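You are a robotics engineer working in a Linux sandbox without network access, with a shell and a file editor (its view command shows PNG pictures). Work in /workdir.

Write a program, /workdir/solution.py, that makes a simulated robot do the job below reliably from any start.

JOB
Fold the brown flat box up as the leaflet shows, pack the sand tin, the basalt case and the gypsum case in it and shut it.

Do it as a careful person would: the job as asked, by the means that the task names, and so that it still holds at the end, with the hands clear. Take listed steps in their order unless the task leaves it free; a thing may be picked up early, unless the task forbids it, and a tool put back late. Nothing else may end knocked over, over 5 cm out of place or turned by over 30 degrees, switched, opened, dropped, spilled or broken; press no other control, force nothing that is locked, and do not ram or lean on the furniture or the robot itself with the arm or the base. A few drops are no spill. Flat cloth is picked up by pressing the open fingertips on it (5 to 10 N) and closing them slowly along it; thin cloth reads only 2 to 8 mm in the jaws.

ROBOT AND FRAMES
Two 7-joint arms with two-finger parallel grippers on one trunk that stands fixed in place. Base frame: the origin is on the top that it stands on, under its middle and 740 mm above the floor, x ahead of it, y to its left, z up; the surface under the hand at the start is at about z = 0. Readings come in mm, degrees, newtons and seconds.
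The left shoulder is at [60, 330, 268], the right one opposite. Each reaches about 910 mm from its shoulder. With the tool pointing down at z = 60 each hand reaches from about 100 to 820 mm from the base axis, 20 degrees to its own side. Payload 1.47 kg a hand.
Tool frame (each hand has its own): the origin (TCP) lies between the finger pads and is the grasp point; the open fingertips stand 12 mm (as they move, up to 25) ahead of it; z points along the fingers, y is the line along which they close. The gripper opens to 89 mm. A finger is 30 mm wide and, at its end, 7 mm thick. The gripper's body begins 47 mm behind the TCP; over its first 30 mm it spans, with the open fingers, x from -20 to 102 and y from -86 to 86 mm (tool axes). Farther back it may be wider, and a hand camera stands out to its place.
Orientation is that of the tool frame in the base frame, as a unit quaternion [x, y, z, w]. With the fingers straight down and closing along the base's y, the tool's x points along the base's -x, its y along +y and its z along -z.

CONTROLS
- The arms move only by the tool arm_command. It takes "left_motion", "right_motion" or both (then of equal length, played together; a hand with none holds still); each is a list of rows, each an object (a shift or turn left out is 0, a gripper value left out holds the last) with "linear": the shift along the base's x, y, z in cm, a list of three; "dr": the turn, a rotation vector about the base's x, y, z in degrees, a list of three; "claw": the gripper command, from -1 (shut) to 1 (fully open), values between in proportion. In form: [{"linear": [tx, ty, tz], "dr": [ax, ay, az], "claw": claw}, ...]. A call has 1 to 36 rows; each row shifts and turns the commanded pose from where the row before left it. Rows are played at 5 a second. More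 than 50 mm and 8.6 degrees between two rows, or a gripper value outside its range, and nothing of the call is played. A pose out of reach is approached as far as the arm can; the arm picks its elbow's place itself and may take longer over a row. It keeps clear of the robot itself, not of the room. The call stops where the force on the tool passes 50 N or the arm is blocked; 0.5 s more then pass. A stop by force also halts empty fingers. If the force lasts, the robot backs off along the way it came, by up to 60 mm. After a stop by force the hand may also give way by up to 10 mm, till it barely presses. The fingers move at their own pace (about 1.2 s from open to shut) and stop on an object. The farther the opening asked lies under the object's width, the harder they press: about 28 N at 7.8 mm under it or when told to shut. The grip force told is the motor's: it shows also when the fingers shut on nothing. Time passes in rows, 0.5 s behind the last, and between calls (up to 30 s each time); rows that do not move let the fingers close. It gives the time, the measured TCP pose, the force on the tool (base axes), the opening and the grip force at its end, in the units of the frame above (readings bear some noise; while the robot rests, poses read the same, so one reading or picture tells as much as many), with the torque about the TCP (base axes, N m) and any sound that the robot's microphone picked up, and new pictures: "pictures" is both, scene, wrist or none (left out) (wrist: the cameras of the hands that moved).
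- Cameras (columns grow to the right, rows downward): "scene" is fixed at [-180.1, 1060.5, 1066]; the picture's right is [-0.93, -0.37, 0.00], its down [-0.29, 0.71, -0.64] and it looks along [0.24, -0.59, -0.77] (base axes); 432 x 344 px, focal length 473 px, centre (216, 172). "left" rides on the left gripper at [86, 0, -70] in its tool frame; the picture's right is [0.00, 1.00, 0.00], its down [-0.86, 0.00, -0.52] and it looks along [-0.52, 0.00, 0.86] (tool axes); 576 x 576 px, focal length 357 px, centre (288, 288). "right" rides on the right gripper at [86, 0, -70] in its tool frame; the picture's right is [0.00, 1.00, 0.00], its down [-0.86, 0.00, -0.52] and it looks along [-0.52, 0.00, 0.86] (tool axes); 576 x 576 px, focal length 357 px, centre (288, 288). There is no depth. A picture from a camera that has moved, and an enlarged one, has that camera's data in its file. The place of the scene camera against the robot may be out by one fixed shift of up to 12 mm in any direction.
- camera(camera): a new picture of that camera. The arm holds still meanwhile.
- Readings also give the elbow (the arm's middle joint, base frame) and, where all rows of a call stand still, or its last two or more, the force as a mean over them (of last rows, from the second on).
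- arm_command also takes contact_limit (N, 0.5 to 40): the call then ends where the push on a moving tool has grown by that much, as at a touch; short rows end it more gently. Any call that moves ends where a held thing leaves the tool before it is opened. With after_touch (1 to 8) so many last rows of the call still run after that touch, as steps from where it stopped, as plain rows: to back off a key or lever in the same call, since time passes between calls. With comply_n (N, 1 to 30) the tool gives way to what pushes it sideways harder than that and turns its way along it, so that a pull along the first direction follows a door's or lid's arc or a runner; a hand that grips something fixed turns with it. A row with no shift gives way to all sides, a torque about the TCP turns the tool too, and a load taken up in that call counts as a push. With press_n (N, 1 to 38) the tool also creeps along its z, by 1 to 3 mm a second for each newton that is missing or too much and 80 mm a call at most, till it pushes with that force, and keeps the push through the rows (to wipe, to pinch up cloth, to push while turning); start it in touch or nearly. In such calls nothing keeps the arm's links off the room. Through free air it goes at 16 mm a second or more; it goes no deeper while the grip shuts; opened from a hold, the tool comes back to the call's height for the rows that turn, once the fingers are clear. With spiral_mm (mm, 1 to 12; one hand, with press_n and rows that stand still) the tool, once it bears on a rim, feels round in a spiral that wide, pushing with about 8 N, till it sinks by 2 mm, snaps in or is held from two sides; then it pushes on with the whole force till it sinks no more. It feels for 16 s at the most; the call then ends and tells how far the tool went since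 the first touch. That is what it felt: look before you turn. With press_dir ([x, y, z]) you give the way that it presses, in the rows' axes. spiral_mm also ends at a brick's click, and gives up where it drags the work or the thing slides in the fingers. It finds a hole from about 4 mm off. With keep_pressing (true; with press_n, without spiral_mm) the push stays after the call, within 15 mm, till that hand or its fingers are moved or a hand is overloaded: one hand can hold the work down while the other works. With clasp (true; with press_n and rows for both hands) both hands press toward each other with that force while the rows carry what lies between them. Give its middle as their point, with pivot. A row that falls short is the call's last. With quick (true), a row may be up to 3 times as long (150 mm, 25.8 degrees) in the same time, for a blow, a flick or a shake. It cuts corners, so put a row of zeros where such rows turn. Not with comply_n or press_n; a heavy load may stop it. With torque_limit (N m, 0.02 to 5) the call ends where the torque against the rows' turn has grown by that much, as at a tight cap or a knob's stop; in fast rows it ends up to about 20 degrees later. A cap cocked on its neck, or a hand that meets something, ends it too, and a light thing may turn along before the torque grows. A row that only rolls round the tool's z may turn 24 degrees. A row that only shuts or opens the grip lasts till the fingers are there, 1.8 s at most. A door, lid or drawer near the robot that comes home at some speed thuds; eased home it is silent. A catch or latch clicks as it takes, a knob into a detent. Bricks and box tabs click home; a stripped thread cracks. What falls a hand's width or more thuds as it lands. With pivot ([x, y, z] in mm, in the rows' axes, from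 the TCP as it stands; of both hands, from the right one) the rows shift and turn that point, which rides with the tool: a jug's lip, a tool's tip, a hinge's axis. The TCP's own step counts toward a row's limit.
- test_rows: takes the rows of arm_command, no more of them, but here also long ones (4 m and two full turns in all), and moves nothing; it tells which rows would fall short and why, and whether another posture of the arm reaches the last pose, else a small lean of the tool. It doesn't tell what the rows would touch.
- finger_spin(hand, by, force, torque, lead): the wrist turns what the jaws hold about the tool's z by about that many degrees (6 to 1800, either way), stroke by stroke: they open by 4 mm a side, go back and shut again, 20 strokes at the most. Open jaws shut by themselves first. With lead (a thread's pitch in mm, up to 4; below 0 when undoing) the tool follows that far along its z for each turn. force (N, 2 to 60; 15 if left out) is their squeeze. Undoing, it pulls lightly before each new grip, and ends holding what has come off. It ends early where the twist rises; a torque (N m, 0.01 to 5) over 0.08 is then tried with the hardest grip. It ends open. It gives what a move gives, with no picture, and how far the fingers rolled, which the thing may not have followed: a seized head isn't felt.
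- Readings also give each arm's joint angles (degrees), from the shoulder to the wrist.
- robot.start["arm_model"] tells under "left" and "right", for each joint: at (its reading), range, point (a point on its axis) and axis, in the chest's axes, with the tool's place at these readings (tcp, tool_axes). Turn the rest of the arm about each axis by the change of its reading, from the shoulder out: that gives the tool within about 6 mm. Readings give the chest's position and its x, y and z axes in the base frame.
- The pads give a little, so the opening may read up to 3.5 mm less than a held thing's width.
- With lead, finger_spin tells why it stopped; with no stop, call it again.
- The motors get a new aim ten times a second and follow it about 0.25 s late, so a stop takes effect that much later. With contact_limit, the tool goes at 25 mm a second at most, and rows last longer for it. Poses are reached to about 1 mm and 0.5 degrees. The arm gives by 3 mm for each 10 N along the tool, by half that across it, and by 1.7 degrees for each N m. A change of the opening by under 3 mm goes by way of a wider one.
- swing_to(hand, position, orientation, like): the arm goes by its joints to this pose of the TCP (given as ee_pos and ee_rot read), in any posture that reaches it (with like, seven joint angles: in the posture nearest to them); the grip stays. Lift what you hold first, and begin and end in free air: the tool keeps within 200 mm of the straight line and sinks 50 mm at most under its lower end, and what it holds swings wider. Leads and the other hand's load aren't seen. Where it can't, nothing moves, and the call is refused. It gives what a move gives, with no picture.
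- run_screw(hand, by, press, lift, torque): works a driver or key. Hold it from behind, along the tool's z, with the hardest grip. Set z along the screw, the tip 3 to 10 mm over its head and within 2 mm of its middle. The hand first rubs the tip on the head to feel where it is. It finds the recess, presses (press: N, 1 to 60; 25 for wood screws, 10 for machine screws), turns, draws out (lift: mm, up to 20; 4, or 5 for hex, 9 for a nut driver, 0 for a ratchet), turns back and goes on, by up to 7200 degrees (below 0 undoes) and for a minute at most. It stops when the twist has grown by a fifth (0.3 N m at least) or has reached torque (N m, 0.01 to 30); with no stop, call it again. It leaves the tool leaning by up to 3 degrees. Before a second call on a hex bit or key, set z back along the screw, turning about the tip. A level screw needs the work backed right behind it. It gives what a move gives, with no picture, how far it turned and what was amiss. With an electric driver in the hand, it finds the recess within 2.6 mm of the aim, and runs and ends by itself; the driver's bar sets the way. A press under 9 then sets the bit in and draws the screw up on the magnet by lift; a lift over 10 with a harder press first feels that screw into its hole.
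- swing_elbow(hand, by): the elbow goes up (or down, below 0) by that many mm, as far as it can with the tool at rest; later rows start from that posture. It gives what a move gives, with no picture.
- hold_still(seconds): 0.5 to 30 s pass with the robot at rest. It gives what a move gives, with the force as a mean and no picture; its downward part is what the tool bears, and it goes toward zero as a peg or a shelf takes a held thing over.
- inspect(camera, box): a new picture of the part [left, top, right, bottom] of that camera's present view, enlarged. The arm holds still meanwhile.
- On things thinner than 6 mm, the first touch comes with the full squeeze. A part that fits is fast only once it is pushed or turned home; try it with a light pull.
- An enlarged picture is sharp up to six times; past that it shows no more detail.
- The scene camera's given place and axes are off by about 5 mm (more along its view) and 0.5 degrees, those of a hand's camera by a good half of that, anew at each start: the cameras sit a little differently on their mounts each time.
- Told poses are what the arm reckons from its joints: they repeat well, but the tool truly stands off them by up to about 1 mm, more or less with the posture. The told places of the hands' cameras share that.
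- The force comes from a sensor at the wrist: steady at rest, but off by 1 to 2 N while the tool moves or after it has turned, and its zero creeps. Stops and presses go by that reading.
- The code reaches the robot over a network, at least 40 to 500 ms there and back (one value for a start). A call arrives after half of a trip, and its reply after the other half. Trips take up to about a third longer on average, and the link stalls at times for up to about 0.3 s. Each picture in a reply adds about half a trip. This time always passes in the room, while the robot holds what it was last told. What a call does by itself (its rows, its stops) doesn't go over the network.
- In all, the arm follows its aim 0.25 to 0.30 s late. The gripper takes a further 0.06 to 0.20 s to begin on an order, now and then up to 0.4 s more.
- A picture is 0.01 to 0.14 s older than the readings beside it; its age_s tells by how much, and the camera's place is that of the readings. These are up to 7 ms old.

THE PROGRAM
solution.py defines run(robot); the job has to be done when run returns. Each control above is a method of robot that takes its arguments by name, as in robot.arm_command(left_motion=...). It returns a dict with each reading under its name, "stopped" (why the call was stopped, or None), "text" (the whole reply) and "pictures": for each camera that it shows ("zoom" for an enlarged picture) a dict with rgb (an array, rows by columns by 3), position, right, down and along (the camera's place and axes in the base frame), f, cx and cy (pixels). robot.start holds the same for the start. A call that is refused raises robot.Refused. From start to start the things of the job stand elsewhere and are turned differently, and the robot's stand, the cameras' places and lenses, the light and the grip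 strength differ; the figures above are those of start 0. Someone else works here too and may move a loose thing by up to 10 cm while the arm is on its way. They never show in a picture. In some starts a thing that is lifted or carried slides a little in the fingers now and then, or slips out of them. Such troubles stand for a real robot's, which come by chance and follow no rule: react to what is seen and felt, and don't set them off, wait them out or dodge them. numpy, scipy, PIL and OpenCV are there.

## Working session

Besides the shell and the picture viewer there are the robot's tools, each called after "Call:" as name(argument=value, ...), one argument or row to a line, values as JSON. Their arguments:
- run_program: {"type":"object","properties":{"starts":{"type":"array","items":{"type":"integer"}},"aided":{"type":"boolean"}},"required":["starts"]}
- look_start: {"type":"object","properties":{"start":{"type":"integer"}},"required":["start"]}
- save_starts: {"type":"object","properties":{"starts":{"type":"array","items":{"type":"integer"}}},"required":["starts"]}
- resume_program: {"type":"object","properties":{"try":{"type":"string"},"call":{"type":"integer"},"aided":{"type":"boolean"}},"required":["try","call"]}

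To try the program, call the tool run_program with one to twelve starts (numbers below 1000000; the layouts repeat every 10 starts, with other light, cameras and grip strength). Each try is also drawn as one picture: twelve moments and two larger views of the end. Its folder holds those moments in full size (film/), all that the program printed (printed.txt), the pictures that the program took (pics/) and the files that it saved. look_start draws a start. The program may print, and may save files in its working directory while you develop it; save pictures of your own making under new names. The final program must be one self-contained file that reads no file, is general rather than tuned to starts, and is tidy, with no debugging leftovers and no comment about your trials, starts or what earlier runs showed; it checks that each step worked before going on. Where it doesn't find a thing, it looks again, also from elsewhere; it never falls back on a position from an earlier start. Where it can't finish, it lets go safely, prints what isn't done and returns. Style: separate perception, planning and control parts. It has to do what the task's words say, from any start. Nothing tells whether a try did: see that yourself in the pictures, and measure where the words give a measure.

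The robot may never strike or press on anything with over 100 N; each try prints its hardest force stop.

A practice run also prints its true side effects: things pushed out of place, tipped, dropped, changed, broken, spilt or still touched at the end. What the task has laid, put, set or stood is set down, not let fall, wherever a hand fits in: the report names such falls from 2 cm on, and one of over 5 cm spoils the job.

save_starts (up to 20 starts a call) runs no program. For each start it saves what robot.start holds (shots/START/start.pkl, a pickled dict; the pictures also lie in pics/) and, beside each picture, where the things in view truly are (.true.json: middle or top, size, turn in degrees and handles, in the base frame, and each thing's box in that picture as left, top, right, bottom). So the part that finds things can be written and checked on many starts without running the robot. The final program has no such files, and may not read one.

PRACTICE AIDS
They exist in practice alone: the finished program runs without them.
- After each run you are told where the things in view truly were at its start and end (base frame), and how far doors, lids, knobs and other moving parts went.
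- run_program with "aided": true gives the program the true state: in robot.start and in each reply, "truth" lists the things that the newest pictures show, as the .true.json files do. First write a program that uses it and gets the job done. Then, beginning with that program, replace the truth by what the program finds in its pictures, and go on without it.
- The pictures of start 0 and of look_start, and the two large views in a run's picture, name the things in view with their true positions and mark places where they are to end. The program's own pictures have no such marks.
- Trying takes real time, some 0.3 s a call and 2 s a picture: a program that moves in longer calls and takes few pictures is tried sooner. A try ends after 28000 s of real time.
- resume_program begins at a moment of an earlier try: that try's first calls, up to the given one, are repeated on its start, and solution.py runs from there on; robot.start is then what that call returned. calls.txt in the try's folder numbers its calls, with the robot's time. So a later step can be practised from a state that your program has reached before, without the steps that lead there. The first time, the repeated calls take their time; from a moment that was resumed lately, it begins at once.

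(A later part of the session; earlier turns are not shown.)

```bash
cd /workdir && cat src/40_steps.py
```

```text
# ======================================================================
# Planning: the steps of the leaflet, and the ways two hands can stand for each
# ======================================================================
# Poses in this part are in the box frame.

HOVER = 105.0          # height of the TCP at which the fingertips are clear of the walls
CREASE_MOMENT = 250.0  # N mm with which a long crease resists
BACK_HINGE, FRONT_MIDDLE = 96.5, -93.0


@dataclass(frozen=True, eq=False)
class Peg:
    """The shut fingers as a peg that works at one crease; poses give its leading bottom edge."""
    hinge: np.ndarray
    out: np.ndarray
    heading: float

    def shifted(self, outward=0.0, upward=0.0):
        return replace(self, hinge=self.hinge + outward * self.out + upward * UP)

    def at(self, radius, z, lean=4.0, force=(0.0, 0.0)):
        axes = leaning(down(self.heading), self.out, lean)
        trailing = FINGER_HALF_WIDTH * axes[:, 0] * np.sign(axes[:, 0] @ self.out)
        pose = tip_at(self.hinge + radius * self.out + z * UP + trailing, axes)
        return pose.pushing(force[0] * self.out + force[1] * UP)

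    def on_panel(self, radius, angle, lean=4.0, overlap=0.0, inward=0.0, around=0.0):
        """Against the outside of the panel when it is folded by the angle, reaching past that spot by the overlap."""
        c, s = cos(angle), sin(angle)
        return self.at(radius * c + CARD / 2 * s - overlap * sin(lean),
                       radius * s + CARD / 2 * (1 - c) - overlap * cos(lean),
                       lean, (-inward * c - around * s, -inward * s + around * c))


def peg_for(name, along, flipped=False):
    """A peg at this panel's crease, so far along it; unless flipped, the camera is on the outside."""
    out = vec(*PANELS[name].out)
    return Peg(vec(*PANELS[name].hinge) + along * vec(abs(out[1]), abs(out[0])), out, bearing(out) + 180 * flipped)


def ear_pose(name, heading, angle, z=20.0):
    """The peg against the outside of an ear that is folded by the angle."""
    ear = PANELS[name]
    side, end = np.sign(ear.hinge[0]), ear.out[1]
    along, outside = vec(-side * sin(angle), end * cos(angle)), vec(side * cos(angle), end * sin(angle))
    return tip_at(vec(*ear.hinge, z) + 33 * along + 17 * outside, down(heading))


def jaw_pose(heading, v, z, gap=0.0, force=(0.0, 0.0)):
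    """At the middle of the front wall, with the tip of the inner finger's pad at v and z."""
    return tip_at(vec(0, v - gap / 2, z), down(heading), gap).pushing(vec(0, *force))


def flap_pose(u, heading, angle, height, gap):
    """Astride the standing flap, with the whole lid raised by the angle about the back wall's crease."""
    raised, upright = turn(vec(angle, 0)), turn(vec(-0.4 * angle, 0))
    flap = vec(0, PANELS["flap"].hinge[1] - BACK_HINGE) + upright @ vec(0, 0, height + 25)
    return Pose(vec(u, BACK_HINGE, CARD / 2) + raised @ flap, raised @ upright @ down(heading), gap)


def lid_peg(u, heading=90.0):
    """A peg at the lid's crease when the back wall stands."""
    return Peg(vec(u, BACK_HINGE, PANELS["back wall"].width), vec(0, 1), heading)


def wing_pose(side, heading, back, lid, u=89.0, force=0.0, ahead=0.0):
    """The peg against the outside of a wing, at these angles of the back wall and the lid."""
    wall, total = PANELS["back wall"].width, back + lid
    v = BACK_HINGE + wall * cos(back) + 140 * cos(total) - 18 * sin(total) - ahead
    z = CARD / 2 + wall * sin(back) + 140 * sin(total) + 18 * cos(total)
    return Peg(vec(0, v), vec(side, 0), heading).at(u, z, force=(-force, 0))


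@dataclass(frozen=True, eq=False)
class Stance:
    """One hand's part in a step: its telling poses, from the one where it hovers on."""
    poses: list
    cost: float = 0.0
    detail: object = None


@dataclass(frozen=True, eq=False)
class Step:
    name: str
    kind: str
    panel: str
    result: dict      # the crease angles that it leaves
    outcomes: list    # the angles that it may leave when it goes wrong
    pairs: list       # stances of the working and the helping hand, and a cost


def hover_then(*poses):
    return [poses[0].at_height(HOVER), *poses]


def holding_stances(spots):
    return [Stance(hover_then(tip_at(vec(u, v, CARD), down(heading))), detail=vec(u, v))
            for u, v in spots for heading in range(0, 360, 45)]


def wall_grips(spots, headings):
    return [Stance(hover_then(Pose(vec(u, v, 43), down(heading), 32)), 0.02 * min(abs(u), abs(v)))
            for u, v in spots for heading in headings]


def raising_pairs(name, alongs, holding_spots, farthest):
    """One hand raises a flat panel, the other holds the blank down in line with it."""
    width, helpers, pairs = PANELS[name].width, holding_stances(holding_spots), []
    for along, flipped in itertools.product(alongs, (False, True)):
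        peg = peg_for(name, along, flipped)
        worker = Stance(hover_then(peg.at(width + 7, 0, 1), peg.on_panel(width - 11, farthest)),
                        0.04 * abs(along - np.mean(alongs)), peg)
        for helper in helpers:
            aside = norm(np.cross(peg.out, helper.detail - peg.hinge))
            if aside <= 45:
                pairs.append((worker, helper, 0.002 * aside ** 2))
    return pairs


def sweep_of(name, angles):
    return [{name: float(angle)} for angle in angles]


def side_step(side, sign):
    name = f"{side} side"
    ears = {f"{side} front ear": -15.0, f"{side} back ear": -15.0}
    spots = grid([-sign * 35, -sign * 58], range(-60, 61, 30))
    return Step(f"raise the {name}", "raise_side", name, {name: 88.0, **ears},
                sweep_of(name, range(0, 80, 4)) + [{name: float(angle), **ears} for angle in range(60, 112, 2)],
                raising_pairs(name, (-65, -35, 0, 35, 65), spots, 150))


def ear_step(side, end):
    name = f"{side} {end} ear"
    toward = PANELS[name].out[1]
    workers = [Stance(hover_then(*(ear_pose(name, heading, angle) for angle in (-42, 50, 170))), detail=heading)
               for heading in (0, 180)]
    helpers = holding_stances(grid([-50, 0, 50], [0, -60, -125] if toward > 0 else [0, 60, 130]))
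    return Step(f"fold the {name} in", "fold_ear", name, {name: 89.0}, sweep_of(name, (-15, 0)),
                [(worker, helper, 0.04 * norm(helper.detail - vec(*PANELS[name].hinge)))
                 for worker in workers for helper in helpers])


def squaring_step(side, sign):
    name = f"{side} side"
    pegs = [peg_for(name, along, flipped) for along in (-60, 0, 60) for flipped in (False, True)]
    workers = [Stance(hover_then(peg.at(22, 38, 0), peg.at(-5, 38, 0)), detail=peg) for peg in pegs]
    helpers = holding_stances(grid([0, -sign * 50], [-55, 0, 55]))
    return Step(f"set the {name} upright", "square_side", name, {name: 89.0}, sweep_of(name, range(60, 100, 2)),
                [(worker, helper, 0.04 * abs(helper.detail[1] - worker.detail.hinge[1]))
                 for worker in workers for helper in helpers])


def front_step():
    peg = peg_for("front wall", 0)
    workers = [Stance(hover_then(peg.at(106, 0, 1), peg.on_panel(97, 35, overlap=10), jaw_pose(-90, -66, 56),
                                 jaw_pose((heading - 90) / 2, -63, 56), jaw_pose(heading, -63, 40, 46),
                                 jaw_pose(heading, -70, 6, 30)), detail=heading) for heading in (0, -180)]
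    helpers = holding_stances(grid([-30, 0, 30], [66]))
    kinks = ((0, 0), (5, 15), (15, 28), (35, 30), (56, 40), (85, 95))
    return Step("roll the front wall over and lock it", "roll_front", "front wall",
                {"front wall": 90.0, "wall top": 85.0, "inner wall": 95.0},
                [{"front wall": wall, "wall top": top, "inner wall": inner}
                 for wall in range(0, 81, 5) for top, inner in kinks],
                [(worker, helper, 0.05 * abs(helper.detail[0])) for worker in workers for helper in helpers])


def wing_step(side, sign):
    name = f"{side} wing"
    return Step(f"raise the {name}", "raise_wing", name, {name: 64.0}, sweep_of(name, range(0, 100, 4)),
                raising_pairs(name, (215, 250, 285), grid([-sign * 35, -sign * 58], range(190, 300, 30)), 118))


def flap_step():
    return Step("raise the lid's flap", "raise_flap", "flap", {"flap": 89.0}, sweep_of("flap", range(0, 120, 4)),
                raising_pairs("flap", (-40, 0, 40), grid([-40, 0, 40], [170, 195]), 150))


def back_step():
    workers = []
    for u, heading in itertools.product((-30, 0, 30), (0, 180)):
        peg = peg_for("back wall", u)
        workers.append(Stance(hover_then(
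            flap_pose(u, heading, 0, 14, 30), flap_pose(u, heading, 42, 14, 0), peg.at(242, 5, 3),
            peg.on_panel(230, 25, 15, 28), peg.on_panel(230, 55, 15, 35), peg.on_panel(230, 90, 0, 40),
            lid_peg(u).on_panel(150, 125, 0)), 0.03 * abs(u), (u, heading)))
    helpers = wall_grips([(u, FRONT_MIDDLE) for u in (-60, 0, 60)], (0, 180))
    return Step("raise the back wall and the lid", "raise_back", "back wall", {"back wall": 41.0, "lid": 16.0},
                [{"back wall": back, "lid": lid} for back, lid in grid(range(0, 70, 5), range(0, 31, 6))],
                [(worker, helper, 0) for worker in workers for helper in helpers])


def lid_outcomes():
    tucked = {"back wall": 90.0, "left wing": 87.0, "right wing": 87.0}
    return ([{**tucked, "lid": float(lid)} for lid in range(30, 93, 2)]
            + [{"back wall": back, "lid": lid, "left wing": 64.0, "right wing": 64.0}
               for back, lid in grid(range(30, 91, 6), range(10, 71, 6))])


def tuck_step():
    def stances(side):
        return [Stance([wing_pose(side, heading, 41, 16, 120).moved(70 * UP), wing_pose(side, heading, 41, 16, 120)]
                       + [wing_pose(side, heading, *angles) for angles in ((41, 16), (90, 25), (90, 73))]
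                       + [wing_pose(side, heading, 90, 73, 104).moved(z * UP) for z in (0, 50)],
                       3 * (side * cos(heading) < 0), heading) for heading in (0, 180)]
    return Step("lower the lid with its wings inside", "tuck_wings", "lid",
                {"back wall": 90.0, "lid": 67.0, "left wing": 87.0, "right wing": 87.0}, lid_outcomes(),
                [(worker, helper, 0) for worker in stances(1) for helper in stances(-1)])


def shut_step():
    pegs = [(lid_peg(u), radius) for u in (-45, 0, 45) for radius in (90, 115)]
    workers = [Stance([peg.on_panel(radius, 165, 0).moved(55 * UP), peg.on_panel(radius, 170, 0)],
                      0.04 * abs(peg.hinge[0]) + 0.05 * (115 - radius), (peg, radius)) for peg, radius in pegs]
    guides = [Peg(vec(u, 0), vec(0, -1), -90) for u in (-50, 0, 50)]
    helpers = [Stance([guide.at(130, 100, 12), guide.at(85, 60, 12), guide.at(130, 62, 12)],
                      0.03 * abs(guide.hinge[0]), guide) for guide in guides]
    return Step("shut the lid with its flap inside", "press_shut", "lid", {"lid": 90.0}, lid_outcomes(),
                [(worker, helper, 0) for worker in workers for helper in helpers])


SIDES = (("left", -1), ("right", 1))
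# The stages follow the leaflet; within a stage the order is free.
STAGES = (
    [side_step(*side) for side in SIDES],
    [ear_step(side, end) for side, _ in SIDES for end in ("front", "back")],
    [squaring_step(*side) for side in SIDES],
    [front_step()],
    [wing_step(*side) for side in SIDES] + [flap_step()],
    [back_step()],
    [tuck_step()],
    [shut_step()],
)


def front_locked(angles):
    return angles["front wall"] > 82 and angles["inner wall"] > 80


def wings_tucked(angles):
    return angles["back wall"] > 80 and angles["lid"] > 50 and min(angles["left wing"], angles["right wing"]) > 78


def is_done(step, angles):
    angle = angles[step.panel]
    if step.kind == "raise_side":
        ears = max(angles[name] for name, panel in PANELS.items() if panel.parent == step.panel)
        return angle > (60 if ears > 45 else 84)
    return {"fold_ear": angle > 80, "square_side": angle > 86 or front_locked(angles),
            "roll_front": front_locked(angles), "raise_wing": angle > 52, "raise_flap": angle > 78,
            "raise_back": angle + angles["lid"] > 42, "tuck_wings": wings_tucked(angles),
            "press_shut": wings_tucked(angles) and angle > 87}[step.kind]


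def steps_left(angles):
    return tuple(step for stage in STAGES for step in stage if not is_done(step, angles))
```

```bash
cd /workdir && cat src/45_planner.py
```

```text
# ======================================================================
# Planning: room to move, where to put things, and the ways there
# ======================================================================

AMPLE, LEAST = 25.0, 2.0   # clearances: enough, and the least that is accepted
MOVING_COST = 15.0         # of shifting the box once, on the scale of crowding()
RIMS = {name: np.concatenate([outline, along_outline(outline, 30)[0]]) for name, outline in OUTLINES.items()}


def crowding(clearance):
    return np.where(clearance < LEAST, np.inf, 0.1 * np.maximum(AMPLE - clearance, 0) ** 2)


def apart(first, second):
    """The clearance between two arms, given by their balls."""
    return (distances(first, second) - BALL_RADII - BALL_RADII[:, None]).min((-1, -2))


def polyline(knots, steps_for):
    """The knots with points put in between; steps_for tells how many steps a leg needs."""
    legs = [np.linspace(a, b, int(np.ceil(steps_for(a, b))) + 1)[1:] for a, b in zip(knots, knots[1:])]
    return np.concatenate([np.asarray(knots[:1], float)] + legs)


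class Room:
    """The robot, the table and the leaflet."""

    def __init__(self, start):
        self.arms = {hand: Arm(hand, start) for hand in HANDS}
        self.table = self.leaflet = None
        self.feet = np.array([MAST_BALLS[0]] + [arm.column[0] for arm in self.arms.values()])

    def arm_clearance(self, hand, p, axes, gap):
        """For poses (n): the arm's balls, and how clear it is of its joints' ends and of what stands fixed."""
        balls, spare = self.arms[hand].balls(p, axes, gap)

        def clearance(fixed):
            return (distances(balls, fixed[:, :3]) - fixed[:, 3]).min(-1) - BALL_RADII

        others = np.concatenate([MAST_BALLS, self.arms[other(hand)].column])
        spare = np.minimum(spare, clearance(others).min(1))
        spare = np.minimum(spare, clearance(self.arms[hand].column)[:, len(ARM_RADII):].min(1))
        if self.leaflet:
            spare = np.minimum(spare, (self.leaflet.distance(balls) - BALL_RADII).min(1))
        return balls, spare

    def stance_clearance(self, hand, poses, places):
        """The same for poses (k) in the frame of a thing at each of some places (n), taken in one go."""
        count = len(places)
        p = placed(places, np.array([pose.p for pose in poses]))
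        axes = turn(np.outer(places[:, 2], UP))[:, None] @ np.array([pose.axes for pose in poses])
        balls, spare = self.arm_clearance(hand, p.reshape(-1, 3), axes.reshape(-1, 3, 3),
                                          np.tile([pose.gap for pose in poses], count))
        twist = wrap(bearing(axes[..., 0]) - bearing(p - self.arms[hand].shoulder))
        spare = np.where(np.ptp(twist, axis=1) > 180, -np.inf, spare.reshape(count, -1).min(1))
        return balls.reshape(count, len(poses), -1, 3).astype(np.float32), spare

    def panel_clearance(self, points, places):
        """Flat card slides under the robot's feet, raised card does not; none may touch the leaflet."""
        world = placed(places, points)
        spare = self.leaflet.distance(world).min(1) if self.leaflet else np.full(len(places), np.inf)
        if points[:, 2].max() > 2 * CARD:
            spare = np.minimum(spare, (distances(world * [1, 1, 0], self.feet[:, :3] * [1, 1, 0])
                                       - self.feet[:, 3]).min((1, 2)) + 5)
        return spare


class Chart:
    """What the steps cost with the box at each of some places."""

    def __init__(self, room, places):
        self.room, self.places = room, places
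        self.support = 30 - room.table.distance(placed(places, OUTLINES["bottom"])).max(1)
        self.panels, self.steps = {}, {}

    def box_clearance(self, angles):
        spare, frames = self.support, panel_frames(angles)
        for name, rim in RIMS.items():
            points = rim @ frames[name][0].T + frames[name][1]
            key = np.rint(points).tobytes()
            if key not in self.panels:
                self.panels[key] = self.room.panel_clearance(points, self.places)
            spare = np.minimum(spare, self.panels[key])
        return spare

    def hands(self, step, grudges=None):
        """For each place the least cost of the hands' stances, and the working hand and the stances for it."""
        cost, choice = np.full(len(self.places), np.inf), np.full(len(self.places), None)
        for hand in HANDS:
            workers = {worker: self.room.stance_clearance(hand, worker.poses, self.places)
                       for worker in dict.fromkeys(pair[0] for pair in step.pairs)}
            reached = np.flatnonzero(np.max([spare for _, spare in workers.values()], 0) >= LEAST)
            for helper in dict.fromkeys(pair[1] for pair in step.pairs) if len(reached) else ():
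                helper_balls, helper_spare = self.room.stance_clearance(other(hand), helper.poses, self.places[reached])
                for worker, _, extra in (pair for pair in step.pairs if pair[1] is helper):
                    balls, spare = workers[worker]
                    extra += worker.cost + helper.cost + (grudges or {}).get((hand, worker), 0)
                    spare = np.minimum(spare[reached], helper_spare)
                    hopeful = crowding(spare) + extra < cost[reached]
                    index, moments = reached[hopeful], np.arange(max(len(worker.poses), len(helper.poses)))
                    between = apart(balls[index].take(moments, 1, mode="clip"),
                                    helper_balls[hopeful].take(moments, 1, mode="clip")).min(1)
                    total = crowding(np.minimum(spare[hopeful], between)) + extra
                    better = total < cost[index]
                    cost[index[better]], choice[index[better]] = total[better], Casting(hand, worker, helper)
        return cost, choice

    def cost(self, step, angles):
        if step not in self.steps:
            self.steps[step] = self.hands(step)[0]
        stages = [{**angles, **{name: angles[name] + share * (end - angles[name]) for name, end in step.result.items()}}
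                  for share in (0.15, 0.5, 1)]
        return self.steps[step] + crowding(np.min([self.box_clearance(stage) for stage in stages], 0))


@dataclass(frozen=True)
class Casting:
    """Which hand works in a step, and how both stand."""
    hand: str
    worker: Stance
    helper: Stance


@dataclass(frozen=True)
class Leg:
    step: Step
    place: Place
    angles: dict   # before the step


def walls_to_grip(angles):
    grips = wall_grips([(u, FRONT_MIDDLE) for u in (-50, 0, 50)], (0, 180)) if front_locked(angles) else []
    for side, sign in SIDES:
        if 75 < angles[f"{side} side"] < 105:
            grips += wall_grips([(sign * 92, v) for v in (-50, 0, 50)], (90, -90))
    return grips


class Planner:
    """Chooses where the box stands for each step, and how it and the samples get to their places."""

    def __init__(self, room, yaw):
        self.room = room
        self.spots = grid(range(120, 331, 12), range(-400, 401, 25))
        crosswise = 180.0 * round(yaw / 180)
        self.chart = Chart(room, np.concatenate([self.places_at(crosswise + slant) for slant in (-16, -8, 0, 8, 16)]))

    def places_at(self, yaw):
        places = np.column_stack([self.spots, np.full(len(self.spots), yaw)])
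        walls = self.room.panel_clearance(RIMS["bottom"] + 10 * UP, places)
        return places[np.minimum(walls, Chart(self.room, places).support) > LEAST]

    def itinerary(self, box, steps):
        """The cheapest order of the steps, each with a place for the box."""
        flat = not walls_to_grip(box.angles)   # a flat blank can be dragged but not turned
        nearby = Chart(self.room, np.vstack([box.place.array] + [self.places_at(box.place.yaw)] * flat))
        places = np.concatenate([nearby.places, self.chart.places])
        known = {}

        def solve(left, angles):
            if not left:
                return np.zeros(len(places)), None, None
            if left not in known:
                stage = next(stage for stage in STAGES if left[0] in stage)
                options = [step for step in left if step in stage]
                costs = np.array([np.concatenate([nearby.cost(step, angles), self.chart.cost(step, angles)])
                                  + solve(tuple(s for s in left if s is not step), {**angles, **step.result})[0]
                                  for step in options])
                value, goal = costs.min(0), np.arange(len(places))
                usable = np.flatnonzero(np.isfinite(value[:len(nearby.places) if flat and left == steps else None]))
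                if len(usable) and not wings_tucked(angles):
                    moved = (MOVING_COST + value[usable] + 0.03 * distances(places[:, :2], places[usable, :2])
                             + 0.1 * abs(wrap(places[:, 2:] - places[usable, 2])))
                    goal = np.where(moved.min(1) < value, usable[moved.argmin(1)], goal)
                    value = np.minimum(value, moved.min(1))
                known[left] = value, goal, [options[k] for k in costs.argmin(0)]
            return known[left]

        if not np.isfinite(solve(steps, box.angles)[0][0]):
            raise Setback("there is no room for the hands")
        legs, at, angles, left = [], 0, box.angles, steps
        while left:
            _, goal, best = known[left]
            at = goal[at]
            legs.append(Leg(best[at], Place(*places[at]), angles))
            angles, left = {**angles, **best[at].result}, tuple(s for s in left if s is not best[at])
        return legs

    def route(self, start, goal, angles):
        """Places (n, 3) along which the box slides from start to goal."""
        first, last = start.array, np.array([goal.x, goal.y, start.yaw + wrap(goal.yaw - start.yaw)])
        detours = [[(x, first[1], yaw), (x, last[1], yaw)]
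                   for x in np.unique(self.spots[:, 0])[::2] for yaw in {first[2], last[2]}]

        def steps_for(a, b):
            return max(norm(np.subtract(a, b)[:2]) / 12, abs(a[2] - b[2]) / 2)

        def cost(route):
            spare = Chart(self.room, route).box_clearance(angles)
            return len(route) + 0.05 * (np.maximum(min(AMPLE, spare[0], spare[-1]) - spare, 0) ** 2).sum()

        return min((polyline([first, *vias, last], steps_for) for vias in [[]] + detours), key=cost)

    def escort(self, route, stances):
        """The hand and stance that can follow the box farthest along the route, and that part of the route."""
        options = []
        for hand, stance in itertools.product(HANDS, stances):
            spare = self.room.stance_clearance(hand, stance.poses, route)[1]
            count = np.argmax(np.append(spare, -1) < 8)
            if count > 1:
                options.append((-count, stance.cost + float(crowding(spare[:count].min())), hand, stance))
        if not options:
            raise Setback("no hand can shift the box")
        count, _, hand, stance = min(options, key=lambda option: option[:2])
        return hand, stance, route[:-count]

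    def claimed_ground(self, box, legs):
        """Points of the table that the box or the fingers at its rim will pass over."""
        places, at = [], box.place
        for leg in legs:
            route = self.route(at, leg.place, leg.angles)[2:] if leg.place != at else []
            places.append(placed(np.vstack([leg.place.array, *route]), folded(SURFACE, leg.angles)).reshape(-1, 3))
            at = leg.place
        return cKDTree(np.concatenate(places)[:, :2])

    def free_spots(self, claimed, neighbours):
        """Spots (n, 2) of the table where a sample is out of the way."""
        spots = grid(range(-400, 701, 25), range(-700, 701, 25), [10])
        free = (self.room.table.distance(spots) < -60) & (claimed.query(spots[:, :2])[0] > 120)
        if self.room.leaflet:
            free &= self.room.leaflet.distance(spots) > 90
        for place in neighbours:
            free &= norm(spots - place.origin) > 115
        return spots[free, :2]

    def transfer(self, sample, place, level, goals, goal_level, clutter):
        """The best hand, grasp (in the sample's frame), width and goal (one row of goals) to move a sample."""
        options = []
        for hand, (heading, width), lean in itertools.product(HANDS, sample.grips, (0, 10, -10, 20, -20, 28, -28)):
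            grasp = grasp_pose(heading, width, lean)
            balls, spare = self.room.stance_clearance(hand, grasp_stance(grasp, level), place.array[None])
            fingers = balls[0, 1, -len(FINGER_BALLS):]
            beside = (clutter.query(fingers)[0] - FINGER_BALLS[:, 3]).min() + 12
            cost = crowding(min(spare[0], beside)) + 0.5 * abs(lean) + 0.3 * width
            if np.isfinite(cost) and len(goals) and (lean == 0 or goal_level == 0):
                poses = grasp_stance(grasp, goal_level) + grasp_stance(grasp_pose(heading, width, 0), goal_level)
                costs = (cost + crowding(self.room.stance_clearance(hand, poses, goals)[1])
                         + 0.02 * norm(goals[:, :2] - place.array[:2]) + 0.01 * abs(wrap(goals[:, 2] - place.yaw)))
                options.append((costs.min(), hand, grasp, width, Place(*goals[costs.argmin()])))
        best = min(options, key=lambda option: option[0], default=(np.inf,))
        return best[1:] if np.isfinite(best[0]) else None


def grasp_pose(heading, width, lean):
    axes = leaning(down(heading), down(heading)[:, 0], lean)
    lowest = 3.5 + FINGER_HALF_WIDTH * sin(abs(lean))
    tips = vec(0, 0, SAMPLE_HEIGHT / 2) + axes[:, 2] * (SAMPLE_HEIGHT / 2 - lowest) / cos(lean)
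    return tip_at(tips, axes, width).opened(min(WIDE_OPEN, width + 22))


def grasp_stance(grasp, level):
    return [grasp.at_height(HOVER + 25), grasp.moved(level * UP)]


def viewpoints(room, box, height=380.0, swing=0.0):
    """A pose for each hand from which its camera looks along the box from one end."""
    lengthwise = folded(OUTLINES, box.angles)[:, 1]
    middle, options = (lengthwise.min() + lengthwise.max()) / 2, {}
    for hand, end in zip(HANDS, np.sign(cos(box.place.yaw)) * np.array([1, -1])):
        ahead, outward, turned = grid(range(0, 201, 25), range(-240, 121, 40), range(-60, 61, 15)).T
        p = box.place.point([vec(0, middle + end * (130 + shift), height) for shift in outward]) + np.outer(ahead, [1, 0, 0])
        axes = down(box.place.yaw + end * (90 + swing) + turned)
        balls, spare = room.arm_clearance(hand, p, axes, WIDE_OPEN)
        cost = ahead + 0.5 * abs(outward) + abs(turned) + 20 * np.maximum(30 - spare, 0)
        best = np.argsort(cost)[:40]
        options[hand] = p[best], axes[best], balls[best], cost[best]
    left, right = options.values()
    cost = left[3][:, None] + right[3] + 20 * np.maximum(70 - apart(left[2][:, None], right[2]), 0)
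    picks = np.unravel_index(cost.argmin(), cost.shape)
    return {hand: Pose(options[hand][0][k], options[hand][1][k], WIDE_OPEN) for hand, k in zip(HANDS, picks)}


def resting(arm, twist):
    """Polar pose in which an arm is out of the other's way."""
    return np.array([15 * np.sign(arm.shoulder[1]), 300, 400, np.clip(twist, -140, 140), 0, 0])


def candidate_ways(room, start, goal):
    """Knots (k, hand, polar pose) of ways from start to goal, the plainest first."""
    rng = np.random.default_rng(0)
    rest = np.array([resting(room.arms[hand], twist) for hand, twist in zip(HANDS, (start + goal)[:, 3] / 2)])
    moving = (abs(goal - start).max(1) > 1e-6)[:, None]
    for detour in ["none", "twist first", "twist last", "aside"] + ["random"] * 30:
        for first, height in itertools.product((None, 0, 1), (0, 140, 200, 290, 400)):
            above = [np.where(moving, np.maximum(end, [-np.inf, 0, height, -np.inf, -np.inf, -np.inf]), end)
                     for end in (start, goal)]
            twist = np.arange(6) == 3
            via = {"none": (above[0] + above[1]) / 2, "twist first": np.where(twist, goal, above[0]),
                   "twist last": np.where(twist, start, above[1]), "aside": rest,
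                   "random": (above[0] + above[1]) / 2 + rng.normal(size=(2, 6)) * [20, 90, 0, 50, 0, 0]}[detour]
            middle = [np.where(moving, via, start), above[1]]
            if first is not None:
                leads = (np.arange(2) == first)[:, None]
                middle = [np.where(leads, middle[0], above[0]), np.where(leads, middle[1], above[0]),
                          np.where(leads, above[1], middle[0]), above[1]] if detour != "aside" else \
                         [middle[0], np.where(leads, above[1], middle[0]), above[1]]
            yield np.array([start, above[0], *middle, goal])


def find_way(room, start, goal, gaps, clutter, laden=None):
    """Polar poses (row, hand, 6) that take both hands from start to goal, clear of everything."""
    def steps_for(a, b):
        change, radius = b - a, np.maximum(a, b)[:, 1]
        shift = norm(np.stack([np.radians(change[:, 0]) * radius, change[:, 1], change[:, 2]], -1))
        return max(shift.max() / 46, np.hypot(change[:, 0] + change[:, 3], norm(change[:, 4:])).max() / 7.8)

    best = np.inf, None
    for count, knots in enumerate(candidate_ways(room, start, goal)):
        way = polyline(knots, lambda a, b: 2 * steps_for(a, b))
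        bodies, spare = [], np.inf
        for k, hand in enumerate(HANDS):
            p, axes = room.arms[hand].cartesian(way[:, k])
            balls, own = room.arm_clearance(hand, p, axes, np.interp(np.arange(len(way)), [4, 16], gaps[hand]))
            own = np.minimum(own, (clutter.query(balls)[0] - BALL_RADII).min(1))
            if hand == laden:
                own = np.minimum(own, clutter.query(p[:, None] + grid([-30, 0, 30], [-30, 0, 30], [-26]))[0].min(1))
            bodies.append(balls)
            spare = np.minimum(spare, np.minimum(own, TURN_LIMIT + 15 - abs(way[:, k, 3])))
        spare = np.minimum(spare, apart(*bodies))
        from_start, to_goal = np.arange(len(way)), np.arange(len(way))[::-1]
        wanted = np.minimum(AMPLE, np.minimum(spare[0] + from_start, spare[-1] + to_goal))
        lack = (np.maximum(wanted - spare, 0) ** 2).sum()
        if spare.min() >= min(spare[0], spare[-1], 8) - 4 and len(way) + 0.1 * lack < best[0]:
            best = len(way) + 0.1 * lack, knots, lack
        if count % 5 == 4 and best[1] is not None and best[2] < 6 * count:
            break
    if best[1] is None:
        raise Setback("the hands find no free way")
    return polyline(best[1], steps_for)
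```

```bash
cd /workdir && cat dev/lib0.py dev/ops1.py
```

```text
import time
import numpy as np
from scipy.spatial.transform import Rotation as Rot

_log=open('log.txt','a')
def print(*a):
    _log.write(' '.join(map(str,a))+'\n'); _log.flush()
def down(heading):
    h=np.radians(heading)
    x=np.array([np.cos(h),np.sin(h),0]); z=np.array([0,0,-1.])
    return Rot.from_matrix(np.stack([x,np.cross(z,x),z],1))

def notes(r):
    return [l for l in r['text'].split('\n') if not l.startswith(('t:','left_','right_','chest ','stops so far','left joints allow','right joints allow'))]
class Rig:
    def __init__(s,robot):
        s.robot=robot; s.last=robot.start
        if 'left_ee_pos' not in s.last: s.last=robot.hold_still(seconds=0.5)
        s.cmd={}
        for h in ('left','right'): s.sync(h)
    def pose(s,h): return np.array(s.last[h+'_ee_pos'],float),Rot.from_quat(s.last[h+'_ee_rot'])
    def sync(s,h): s.cmd[h]=s.pose(h)
    def show(s,h,tag=''):
        r=s.last
        if getattr(s,'brief',1):
            print(f"[{r['t']:.0f}] {tag} {h[0]} p={r[h+'_ee_pos']} e={np.round(r[h+'_ee_pos']-s.cmd[h][0],1).tolist()} F={r[h+'_force']} g={r[h+'_finger_gap']}".replace(', ',',')); return
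        print(f"[{r['t']:.1f}] {tag} {h} p={r[h+'_ee_pos']} cmd={np.round(s.cmd[h][0],1).tolist()} dR={np.degrees((s.pose(h)[1]*s.cmd[h][1].inv()).magnitude()):.1f} F={r[h+'_force']} M={r[h+'_moment']} gap={r[h+'_finger_gap']} q={np.round(r[h+'_joint angles']).astype(int).tolist()}")
    def go(s,step=40,turn=8,pad=0,quiet=False,tag='',left=None,right=None,**kw):
        """left/right: list of (pos,rot,claw)"""
        paths={h:(p if isinstance(p,list) else [p]) for h,p in (('left',left),('right',right)) if p is not None}
        rows={h:[] for h in paths}; cur={h:s.cmd[h] for h in paths}
        for k in range(max(map(len,paths.values()))):
            seg={}
            for h,p in paths.items():
                w=p[min(k,len(p)-1)]
                P=cur[h][0] if w[0] is None else np.array(w[0],float); R=cur[h][1] if w[1] is None else w[1]
                seg[h]=(P-cur[h][0],(R*cur[h][1].inv()).as_rotvec(degrees=True),w[2] if len(w)>2 else None); cur[h]=(P,R)
            n=max(1,int(np.ceil(max(max(np.linalg.norm(d)/step,np.linalg.norm(r)/turn) for d,r,_ in seg.values())-1e-6)))
            for h,(d,r,c) in seg.items():
                row={'linear':(d/n/10).tolist(),'dr':(r/n).tolist()}
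                if c is not None: row['claw']=float(c)
                rows[h]+=[row]*n
        for h in rows: rows[h]+=[{'linear':[0,0,0]}]*pad
        N=len(next(iter(rows.values())))
        for i in range(0,N,36):
            k=dict(kw)
            if i+36<N: k.pop('pictures',None)
            s.last=s.robot.arm_command(**{h+'_motion':rows[h][i:i+36] for h in rows},**k)
            s.notes=notes(s.last)
            if s.notes and 'as much as was asked' not in s.notes[0]: print('   NOTE',s.notes)
            if s.last['stopped']: break
        for h in rows:
            s.cmd[h]=cur[h]
            if not quiet: s.show(h,tag)
            if s.last['stopped'] or 'press_n' in kw: s.sync(h)
        return s.last
SEEN={}
def angles(r):
    out={}
    for t in r.get('truth') or []:
        if 'now' in t:
            if abs(t['now']-SEEN.get(t['name'],0))>1.2: SEEN[t['name']]=t['now']; out[''.join(w[0] for w in t['name'][15:].split()).upper()]=t['now']
        elif t['name']=='brown flat box': out['box']=(t['centre'],t['yaw'],t['tilt'])
    return ' '.join(f'{k}={v}' for k,v in sorted(out.items())).replace('.0,',',').replace(', ',',')
def ext(gap): return float(np.interp(gap,[0,11,22,33,44,56,67,78,89],[24.4,25.1,25.2,24.8,23.7,21.8,19.3,16,12]))
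def claw(gap): return gap/44.5-1
class Frame:
    def __init__(s,c,yaw): s.c=np.array([c[0],c[1],0.]); s.yaw=yaw; s.R=Rot.from_euler('z',yaw,degrees=True)
    def p(s,*a): return s.c+s.R.apply(np.array(a,float).ravel())
    def inv(s,P): return s.R.inv().apply(np.array(P)-s.c)
    def tip(s,pt,R,gap,side=0,dx=0):
        """pose that puts the inner tip edge of the finger on tool side (+1/-1 y; 0 = middle) at pt"""
        Rw=s.R*R
        return (s.p(pt)-Rw.apply([dx,side*gap/2,ext(gap)]),Rw,claw(gap))
def lean(R,toward,deg):
    """lean the hand's top toward the horizontal direction"""
    t=np.array([toward[0],toward[1],0.]); t/=np.linalg.norm(t)
    return Rot.from_rotvec(np.cross([0,0,1],t)*deg,degrees=True)*R
PIV={'left side':(-91.5,0),'right side':(91.5,0),'front wall':(0,-96.4),'back wall':(0,96.4)}
def truth_frame(r):
    T={t['name']:t for t in r['truth']}
    b=T['brown flat box']
    ys=[b['yaw']]; 
    for n,off in (('left side',90),('right side',-90),('front wall',180),('back wall',0)):
        t=T.get('brown flat box '+n)
        if t:
            a=np.degrees(np.arctan2(t['axis'][1],t['axis'][0]))-off
            ys.append(b['yaw']+(a-b['yaw']+180)%360-180)
    return Frame(b['centre'],np.mean(ys))
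def look(g,tag=''):
    r=g.robot.camera(camera='scene'); print('LOOK',tag,angles(r)); return r
def zoom(g,P,half,tag=''):
    pic=g.scene
    d=np.array(P)-pic['position']; z=d@pic['along']
    u=pic['cx']+pic['f']*(d@pic['right'])/z; v=pic['cy']+pic['f']*(d@pic['down'])/z; h=half*pic['f']/z
    r=g.robot.inspect(camera='scene',box=[max(0,int(u-h*1.25)),max(0,int(v-h)),min(432,int(u+h*1.25)),min(344,int(v+h))])
    print('ZOOM',tag,angles(r)); return r
SH={'left':np.array([60,330.]),'right':np.array([60,-330.])}
def wrap(a): return (a+180)%360-180
def split(R):
    """R = tilt * down(heading)"""
    z=R.apply([0,0,1]); ax=np.cross([0,0,-1],z); n=np.linalg.norm(ax)
    tv=ax/n*np.arctan2(n,-z[2]) if n>1e-9 else np.zeros(3)
    x=Rot.from_rotvec(-tv).apply(R.apply([1,0,0]))
    return tv,np.degrees(np.arctan2(x[1],x[0]))
def azim(h,p): return np.degrees(np.arctan2(p[1]-SH[h][1],p[0]-SH[h][0]))
def via(g,h,goal,zsafe=None,start=None):
    p0,R0=start or g.cmd[h]; p1,R1=np.array(goal[0],float),goal[1]; c=goal[2] if len(goal)>2 else None
    t0,h0=split(R0); t1,h1=split(R1)
    a0,a1=azim(h,p0),azim(h,p1)
    h0=a0+wrap(h0-a0); h1=a1+wrap(h1-a1)
    q0=p0.copy(); q1=p1.copy(); out=[]
    if zsafe is not None:
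        q0[2]=max(p0[2],zsafe); q1[2]=max(p1[2],zsafe)
    out.append((q0,R0))
    for s in (.25,.5,.75,1):
        out.append((q0+(q1-q0)*s,Rot.from_rotvec(t0+(t1-t0)*s)*down(h0+(h1-h0)*s),c))
    out.append((p1,R1,c))
    return out
def fix(g,h):
    if np.linalg.norm(g.pose(h)[0]-g.cmd[h][0])>2.0: g.sync(h); return True
def travel(g,zsafe=None,**goals):
    g.go(quiet=True,**{h:via(g,h,v,zsafe) for h,v in goals.items()})
    bad={h:v for h,v in goals.items() if fix(g,h)}
    if bad: g.go(tag='fix',**bad)
def hold(g,h,pose,n=25):
    travel(g,110,**{h:(pose[0]+[0,0,3],pose[1],pose[2])})
    g.go(**{h:(None,None)},press_n=n,pad=8,keep_pressing=True,tag='hold')
def rise(g,h,dz=30):
    g.go(**{h:(g.cmd[h][0]+[0,0,dz],None)},quiet=True); g.sync(h)
def drag(g,h,B,B2,pt,hd,n=20):
    hold(g,h,B.tip([pt[0],pt[1],3],down(hd),89),n)
    g.go(**{h:B2.tip([pt[0],pt[1],3],down(hd),89)},step=8,turn=2,pad=1,press_n=n,tag='drag')
    rise(g,h)
Z=np.array([0,0,1.])
import pickle
MODEL={'left': {'at': [37.43, -18.78, -15.97, 132.85, -5.63, 65.36, -155.4], 'range': [[-175.0, 175.0], [-116.0, 118.0], [-175.0, 175.0], [-3.0, 181.0], [-175.0, 175.0], [-95.0, 178.0], [-175.0, 175.0]], 'point': [[60.0, 330.0, 0.0], [60.0, 330.0, 0.0], [-14.9, 387.3, 277.4], [31.8, 369.7, 293.7], [347.3, 233.6, 221.0], [347.3, 233.6, 221.0], [416.4, 202.0, 124.0]], 'axis': [[0.0, 0.0, -1.0], [0.6078, 0.7941, 0.0], [0.2556, -0.1956, -0.9468], [0.3775, 0.9218, -0.0886], [-0.8264, 0.3785, 0.4169], [0.4166, 0.9091, 0.0005], [-0.0003, -0.0005, 1.0]], 'slides': [False, False, False, False, False, False, False], 'tcp': [416.4, 202.1, -25.8], 'tool_axes': [[-1.0, 0.0003, -0.0003], [0.0003, 1.0, 0.0005], [0.0003, 0.0005, -1.0]]}, 'right': {'at': [51.5, -18.83, -14.23, 122.33, -4.56, 76.04, -140.81], 'range': [[-175.0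, 175.0], [-116.0, 118.0], [-175.0, 175.0], [-3.0, 181.0], [-175.0, 175.0], [-95.0, 178.0], [-175.0, 175.0]], 'point': [[60.0, -330.0, 0.0], [60.0, -330.0, 0.0], [1.1, -404.0, 277.4], [41.2, -374.3, 293.8], [317.5, -157.7, 285.9], [317.5, -157.7, 285.9], [376.2, -109.6, 188.9]], 'axis': [[0.0, 0.0, 1.0], [-0.7827, 0.6224, 0.0], [-0.2009, -0.2526, 0.9465], [-0.6138, 0.7855, 0.0793], [0.7525, 0.6125, -0.2418], [-0.6308, 0.7759, 0.0022], [-0.0019, 0.0013, -1.0]], 'slides': [False, False, False, False, False, False, False], 'tcp': [376.0, -109.4, 39.1], 'tool_axes': [[-1.0, 0.0014, 0.0019], [0.0014, 1.0, 0.0013], [-0.0019, 0.0013, -1.0]]}}
def fk(h,q):
    m=MODEL[h]; R=np.eye(3); t=np.zeros(3); P=[];A=[]
    for qi,a0,p,a in zip(q,m['at'],m['point'],m['axis']):
        p=np.array(p);a=np.array(a); P.append(R@p+t); A.append(R@a)
        r=Rot.from_rotvec(a*np.radians(qi-a0)).as_matrix()
        t=t+R@(p-r@p); R=R@r
    return np.array(P),np.array(A),R@np.array(m['tcp'])+t,R@np.array(m['tool_axes'][2])
def comp(g,h):
    P,A,tcp,z=fk(h,g.last[h+'_joint angles']); J=np.cross(A,tcp+24*z-P)
    return J.T@np.diag([.2,.9,1.5,1.2,5,2.7,3])@J/1e6+0.074*np.eye(3)+0.173*np.outer(z,z)
def loaded(g,h,pose,F):
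    """F: force that the hand applies"""
    return (pose[0]+comp(g,h)@np.array(F,float),)+tuple(pose[1:])
def setup(robot):
    g=Rig(robot); r=look(g); g.scene=r['pictures']['scene']
    return g,truth_frame(r)
def elbow(g,h):
    e=np.array(g.last[h+'_elbow'])[:2]-SH[h]; t=g.pose(h)[0][:2]-SH[h]; t/=np.linalg.norm(t)
    if abs(e[0]*t[1]-e[1]*t[0])>50:
        g.last=g.robot.swing_elbow(hand=h,by=300); g.sync(h); print('elbow',np.round(g.last[h+'_joint angles']))
def hold(g,h,pose,n=30,z=110):
    travel(g,z,**{h:(pose[0]+[0,0,3],pose[1],pose[2])})
    g.go(**{h:[(pose[0]-Z,pose[1]),]},step=1.5,quiet=True)
    g.go(**{h:loaded(g,h,pose,-n*Z)},step=2,tag='hold',quiet=n<20)
def unhold(g,h,dz=30):
    p,R=g.pose(h); g.go(**{h:[(p+Z,None),(p+Z*dz,None)]},step=15,quiet=True)
def drag2(g,B,B2,pts,n=15):
    P=lambda F,h,z=3:F.tip([pts[h][0],pts[h][1],z],down(pts[h][2]),0)
    travel(g,110,**{h:P(B,h,6) for h in pts})
    g.go(**{h:P(B,h,2) for h in pts},step=1.5,quiet=True)
    path={}
    for h in pts:
        d=P(B2,h)[0]-P(B,h)[0]; d/=np.linalg.norm(d)+1e-9
        path[h]=[loaded(g,h,P(B,h),-n*Z*k/3) for k in (1,2,3)]+[loaded(g,h,P(Frame(B.c+(B2.c-B.c)*s,B.yaw+(B2.yaw-B.yaw)*s),h),n*(0.38*d-Z)) for s in np.linspace(0,1,6)]
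    g.go(**path,step=10,pad=1,tag='drag')
    for h in pts: unhold(g,h)
    return truth_frame(look(g))
def peg(B,pt,push,hd,lam=0):
    """closed jaws with the leading bottom edge at pt"""
    d=np.array([push[0],push[1],0.]); R=lean(down(hd),-d,lam)
    x,y=R.apply([1,0,0]),R.apply([0,1,0])
    lead=15*x*np.sign(x@d) if abs(x@d)>abs(y@d) else 6.5*y*np.sign(y@d)
    return B.tip(np.array(pt)-lead,R,0)
class Panel:
    def __init__(s,g,h,B,hinge,out,W,hd,M=250):
        s.g,s.h,s.B,s.W,s.hd,s.M=g,h,B,W,hd,M
        s.o=np.array([out[0],out[1],0.]); s.H=np.array([hinge[0],hinge[1],0.]); s.ow=B.R.apply(s.o); s.dr=s.dz=0
    def at(s,r,z,lam=4,F=(0,0)): return loaded(s.g,s.h,peg(s.B,s.H+s.o*(r+s.dr)+Z*(z+s.dz),-s.o,s.hd,lam),s.ow*F[0]+Z*F[1])
    def arc(s,r,a,off=1.5,lam=4,sl=0,fr=0,ft=0,c0=(0,1.5),back=0):
        a=np.radians(a); l=np.radians(lam); c,n=np.cos(a),np.sin(a)
        return s.at(c0[0]+r*c+off*n-sl*np.sin(l)-back*np.cos(l),c0[1]+r*n-off*c-sl*np.cos(l)+back*np.sin(l),lam,(-fr*c-ft*n,-fr*n+ft*c))
    def go(s,path,tag=None,**kw): return s.g.go(**{s.h:path},tag=tag,quiet=not tag,**kw)
    def shot(s,t): return zoom(s.g,s.B.p(s.H+Z*30),85,t)
    def lift(s,push=20,first=50):
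        g,h,W=s.g,s.h,s.W; z0=30*np.sin(np.radians(1))
        travel(g,110,**{h:s.at(W+6,12,1)}); s.go(s.at(W+6,2.5,1),step=4)
        s.go(s.at(W+6,-1.2,1),step=1.2)
        s.dz=g.pose(h)[0][2]-s.at(0,z0,1)[0][2]
        oh='left' if h=='right' else 'right'; held=g.cmd[oh]
        s.go([s.at(W+5,z0+.1,1),s.arc(W,0,1,1),s.arc(W,0,1,1,fr=push*.6)],step=2.5,**{oh:[held,held,loaded(g,oh,held,s.ow*push/2)]})
        s.dr=s.ow@(g.pose(h)[0]-s.at(W,0,1)[0]); print('dz',round(s.dz,2),'dr',round(s.dr,2))
        s.go([s.arc(W,0,1,1,fr=push*.8)]+[s.arc(W,a,1,1,fr=push,ft=s.M/W*min(1,a/14)) for a in np.array([0,.06,.14,.24,.36,.48,.61,.74,.87,1])*first],'lift')
        s.go([s.arc(W,first*.8,1,1,fr=push/4),s.arc(W,first*.6,1,1),s.arc(W+4,first*0.4,1,1),s.at(W+4,4)],step=5,**{oh:held})
    def up(s,a0):
        W=s.W; s0=W*np.sin(np.radians(a0))-4
        s.go([s.arc(W,a,sl=np.interp(a,[a0,65,90],[s0,7,11]),ft=s.M/W*(a>a0)) for a in (a0,35,50,65,78,90)],step=5)
    def over(s,final,dwell,extra=3):
        rad=s.W-11
        s.go([s.arc(rad,a,ft=s.M/rad+extra*np.clip((a-130)/15,0,1)) for a in np.linspace(100,final,6)],'over',step=5)
        s.g.last=s.g.robot.hold_still(seconds=dwell); s.shot('over')
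        s.go([s.arc(rad+4,a) for a in np.linspace(final,95,4)]+[s.at(12,s.W),s.at(12,s.W+25)],step=8); fix(s.g,s.h)
        return truth_frame(look(s.g))
def drag(g,h,B,to,pt,hd,n=9,step=5):
    for k in range(3):
        P=B.tip([pt[0],pt[1],3],down(hd),0); d=np.array([to[0],to[1],0])-B.c
        if np.linalg.norm(d)<8: break
        hold(g,h,P,n,z=70)
        g.go(**{h:loaded(g,h,(P[0]+d*1.25,P[1]),n*(.38*d/np.linalg.norm(d)-Z))},step=step,quiet=True)
        unhold(g,h); B=truth_frame(g.robot.camera(camera='scene')); print('dragged',B.c,round(B.yaw,1))
    return B
def fold_ear(g,h,B,su,sv,hd,final,r=33,z=20):
    H=np.array([su*91.5,-92.5 if sv<0 else 94,z])
    def at(a,dz=0,r=r):
        a=np.radians(a); e=np.array([-su*np.sin(a),sv*np.cos(a),0]); n=np.array([su*np.cos(a),sv*np.sin(a),0])
        return B.tip(H+e*r+n*17+Z*dz,down(hd),0)
    travel(g,100,**{h:at(-42,35)}); g.go(**{h:at(-42)},step=5,quiet=True)
    g.go(**{h:[at(a) for a in np.linspace(-15,final,14)]},step=10,pad=1,tag='ear'); zoom(g,B.p(H),70,'ear')
    g.go(**{h:[at(a) for a in np.linspace(final,75,6)]+[at(75,45)]},step=20,quiet=True)
    return truth_frame(look(g))
def nominal(h,p,R):
    a=azim(h,p); hd=split(R)[1]; r=np.linalg.norm(np.array(p)[:2]-SH[h]); s=1 if h=='right' else -1
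    j2=np.interp(r,[180,360,500,700],[-35,-20,10,60]); j4=np.interp(r,[180,360,500,700],[175,140,110,55])
    return [s*a,j2,0,j4,0,180-j2-j4,s*wrap(a-hd)]
def swing(g,h,p,R):
    g.last=g.robot.swing_to(hand=h,position=list(map(float,p)),orientation=R.as_quat().tolist(),like=list(map(float,nominal(h,p,R)))); g.sync(h); print('swing',g.last['t'],np.round(g.last[h+'_joint angles']),notes(g.last))
def nudge(g,h,B,su,v,hd,to=96):
    P=Panel(g,h,B,(su*91.5,v),(su,0),48,hd)
    travel(g,100,**{h:P.at(22,55,0)}); P.go([P.at(22,38,0),P.arc(37,to,lam=0,ft=1)],'nudge',step=4); P.go([P.at(12,38,0),P.at(12,70,0)],step=10); look(g)
def carry(g,h,B,B2,pt,hd,gap=30):
    P=lambda F,z,c:(F.p(pt[0],pt[1],z+25),F.R*down(hd),c)
    travel(g,100,**{h:P(B,60,claw(gap))}); g.go(**{h:P(B,22,claw(gap))},step=6,quiet=True)
    g.go(**{h:P(B,22,-1)},pad=2,tag='grip')
    g.go(**{h:[P(Frame(B.c+(B2.c-B.c)*s,B.yaw+(B2.yaw-B.yaw)*s),23,-1) for s in np.linspace(0,1,5)]},step=12,turn=3,pad=1,tag='carry')
    g.go(**{h:P(B2,22,claw(gap))},pad=2,quiet=True); g.go(**{h:P(B2,65,claw(gap))},quiet=True)
    return truth_frame(look(g))
```

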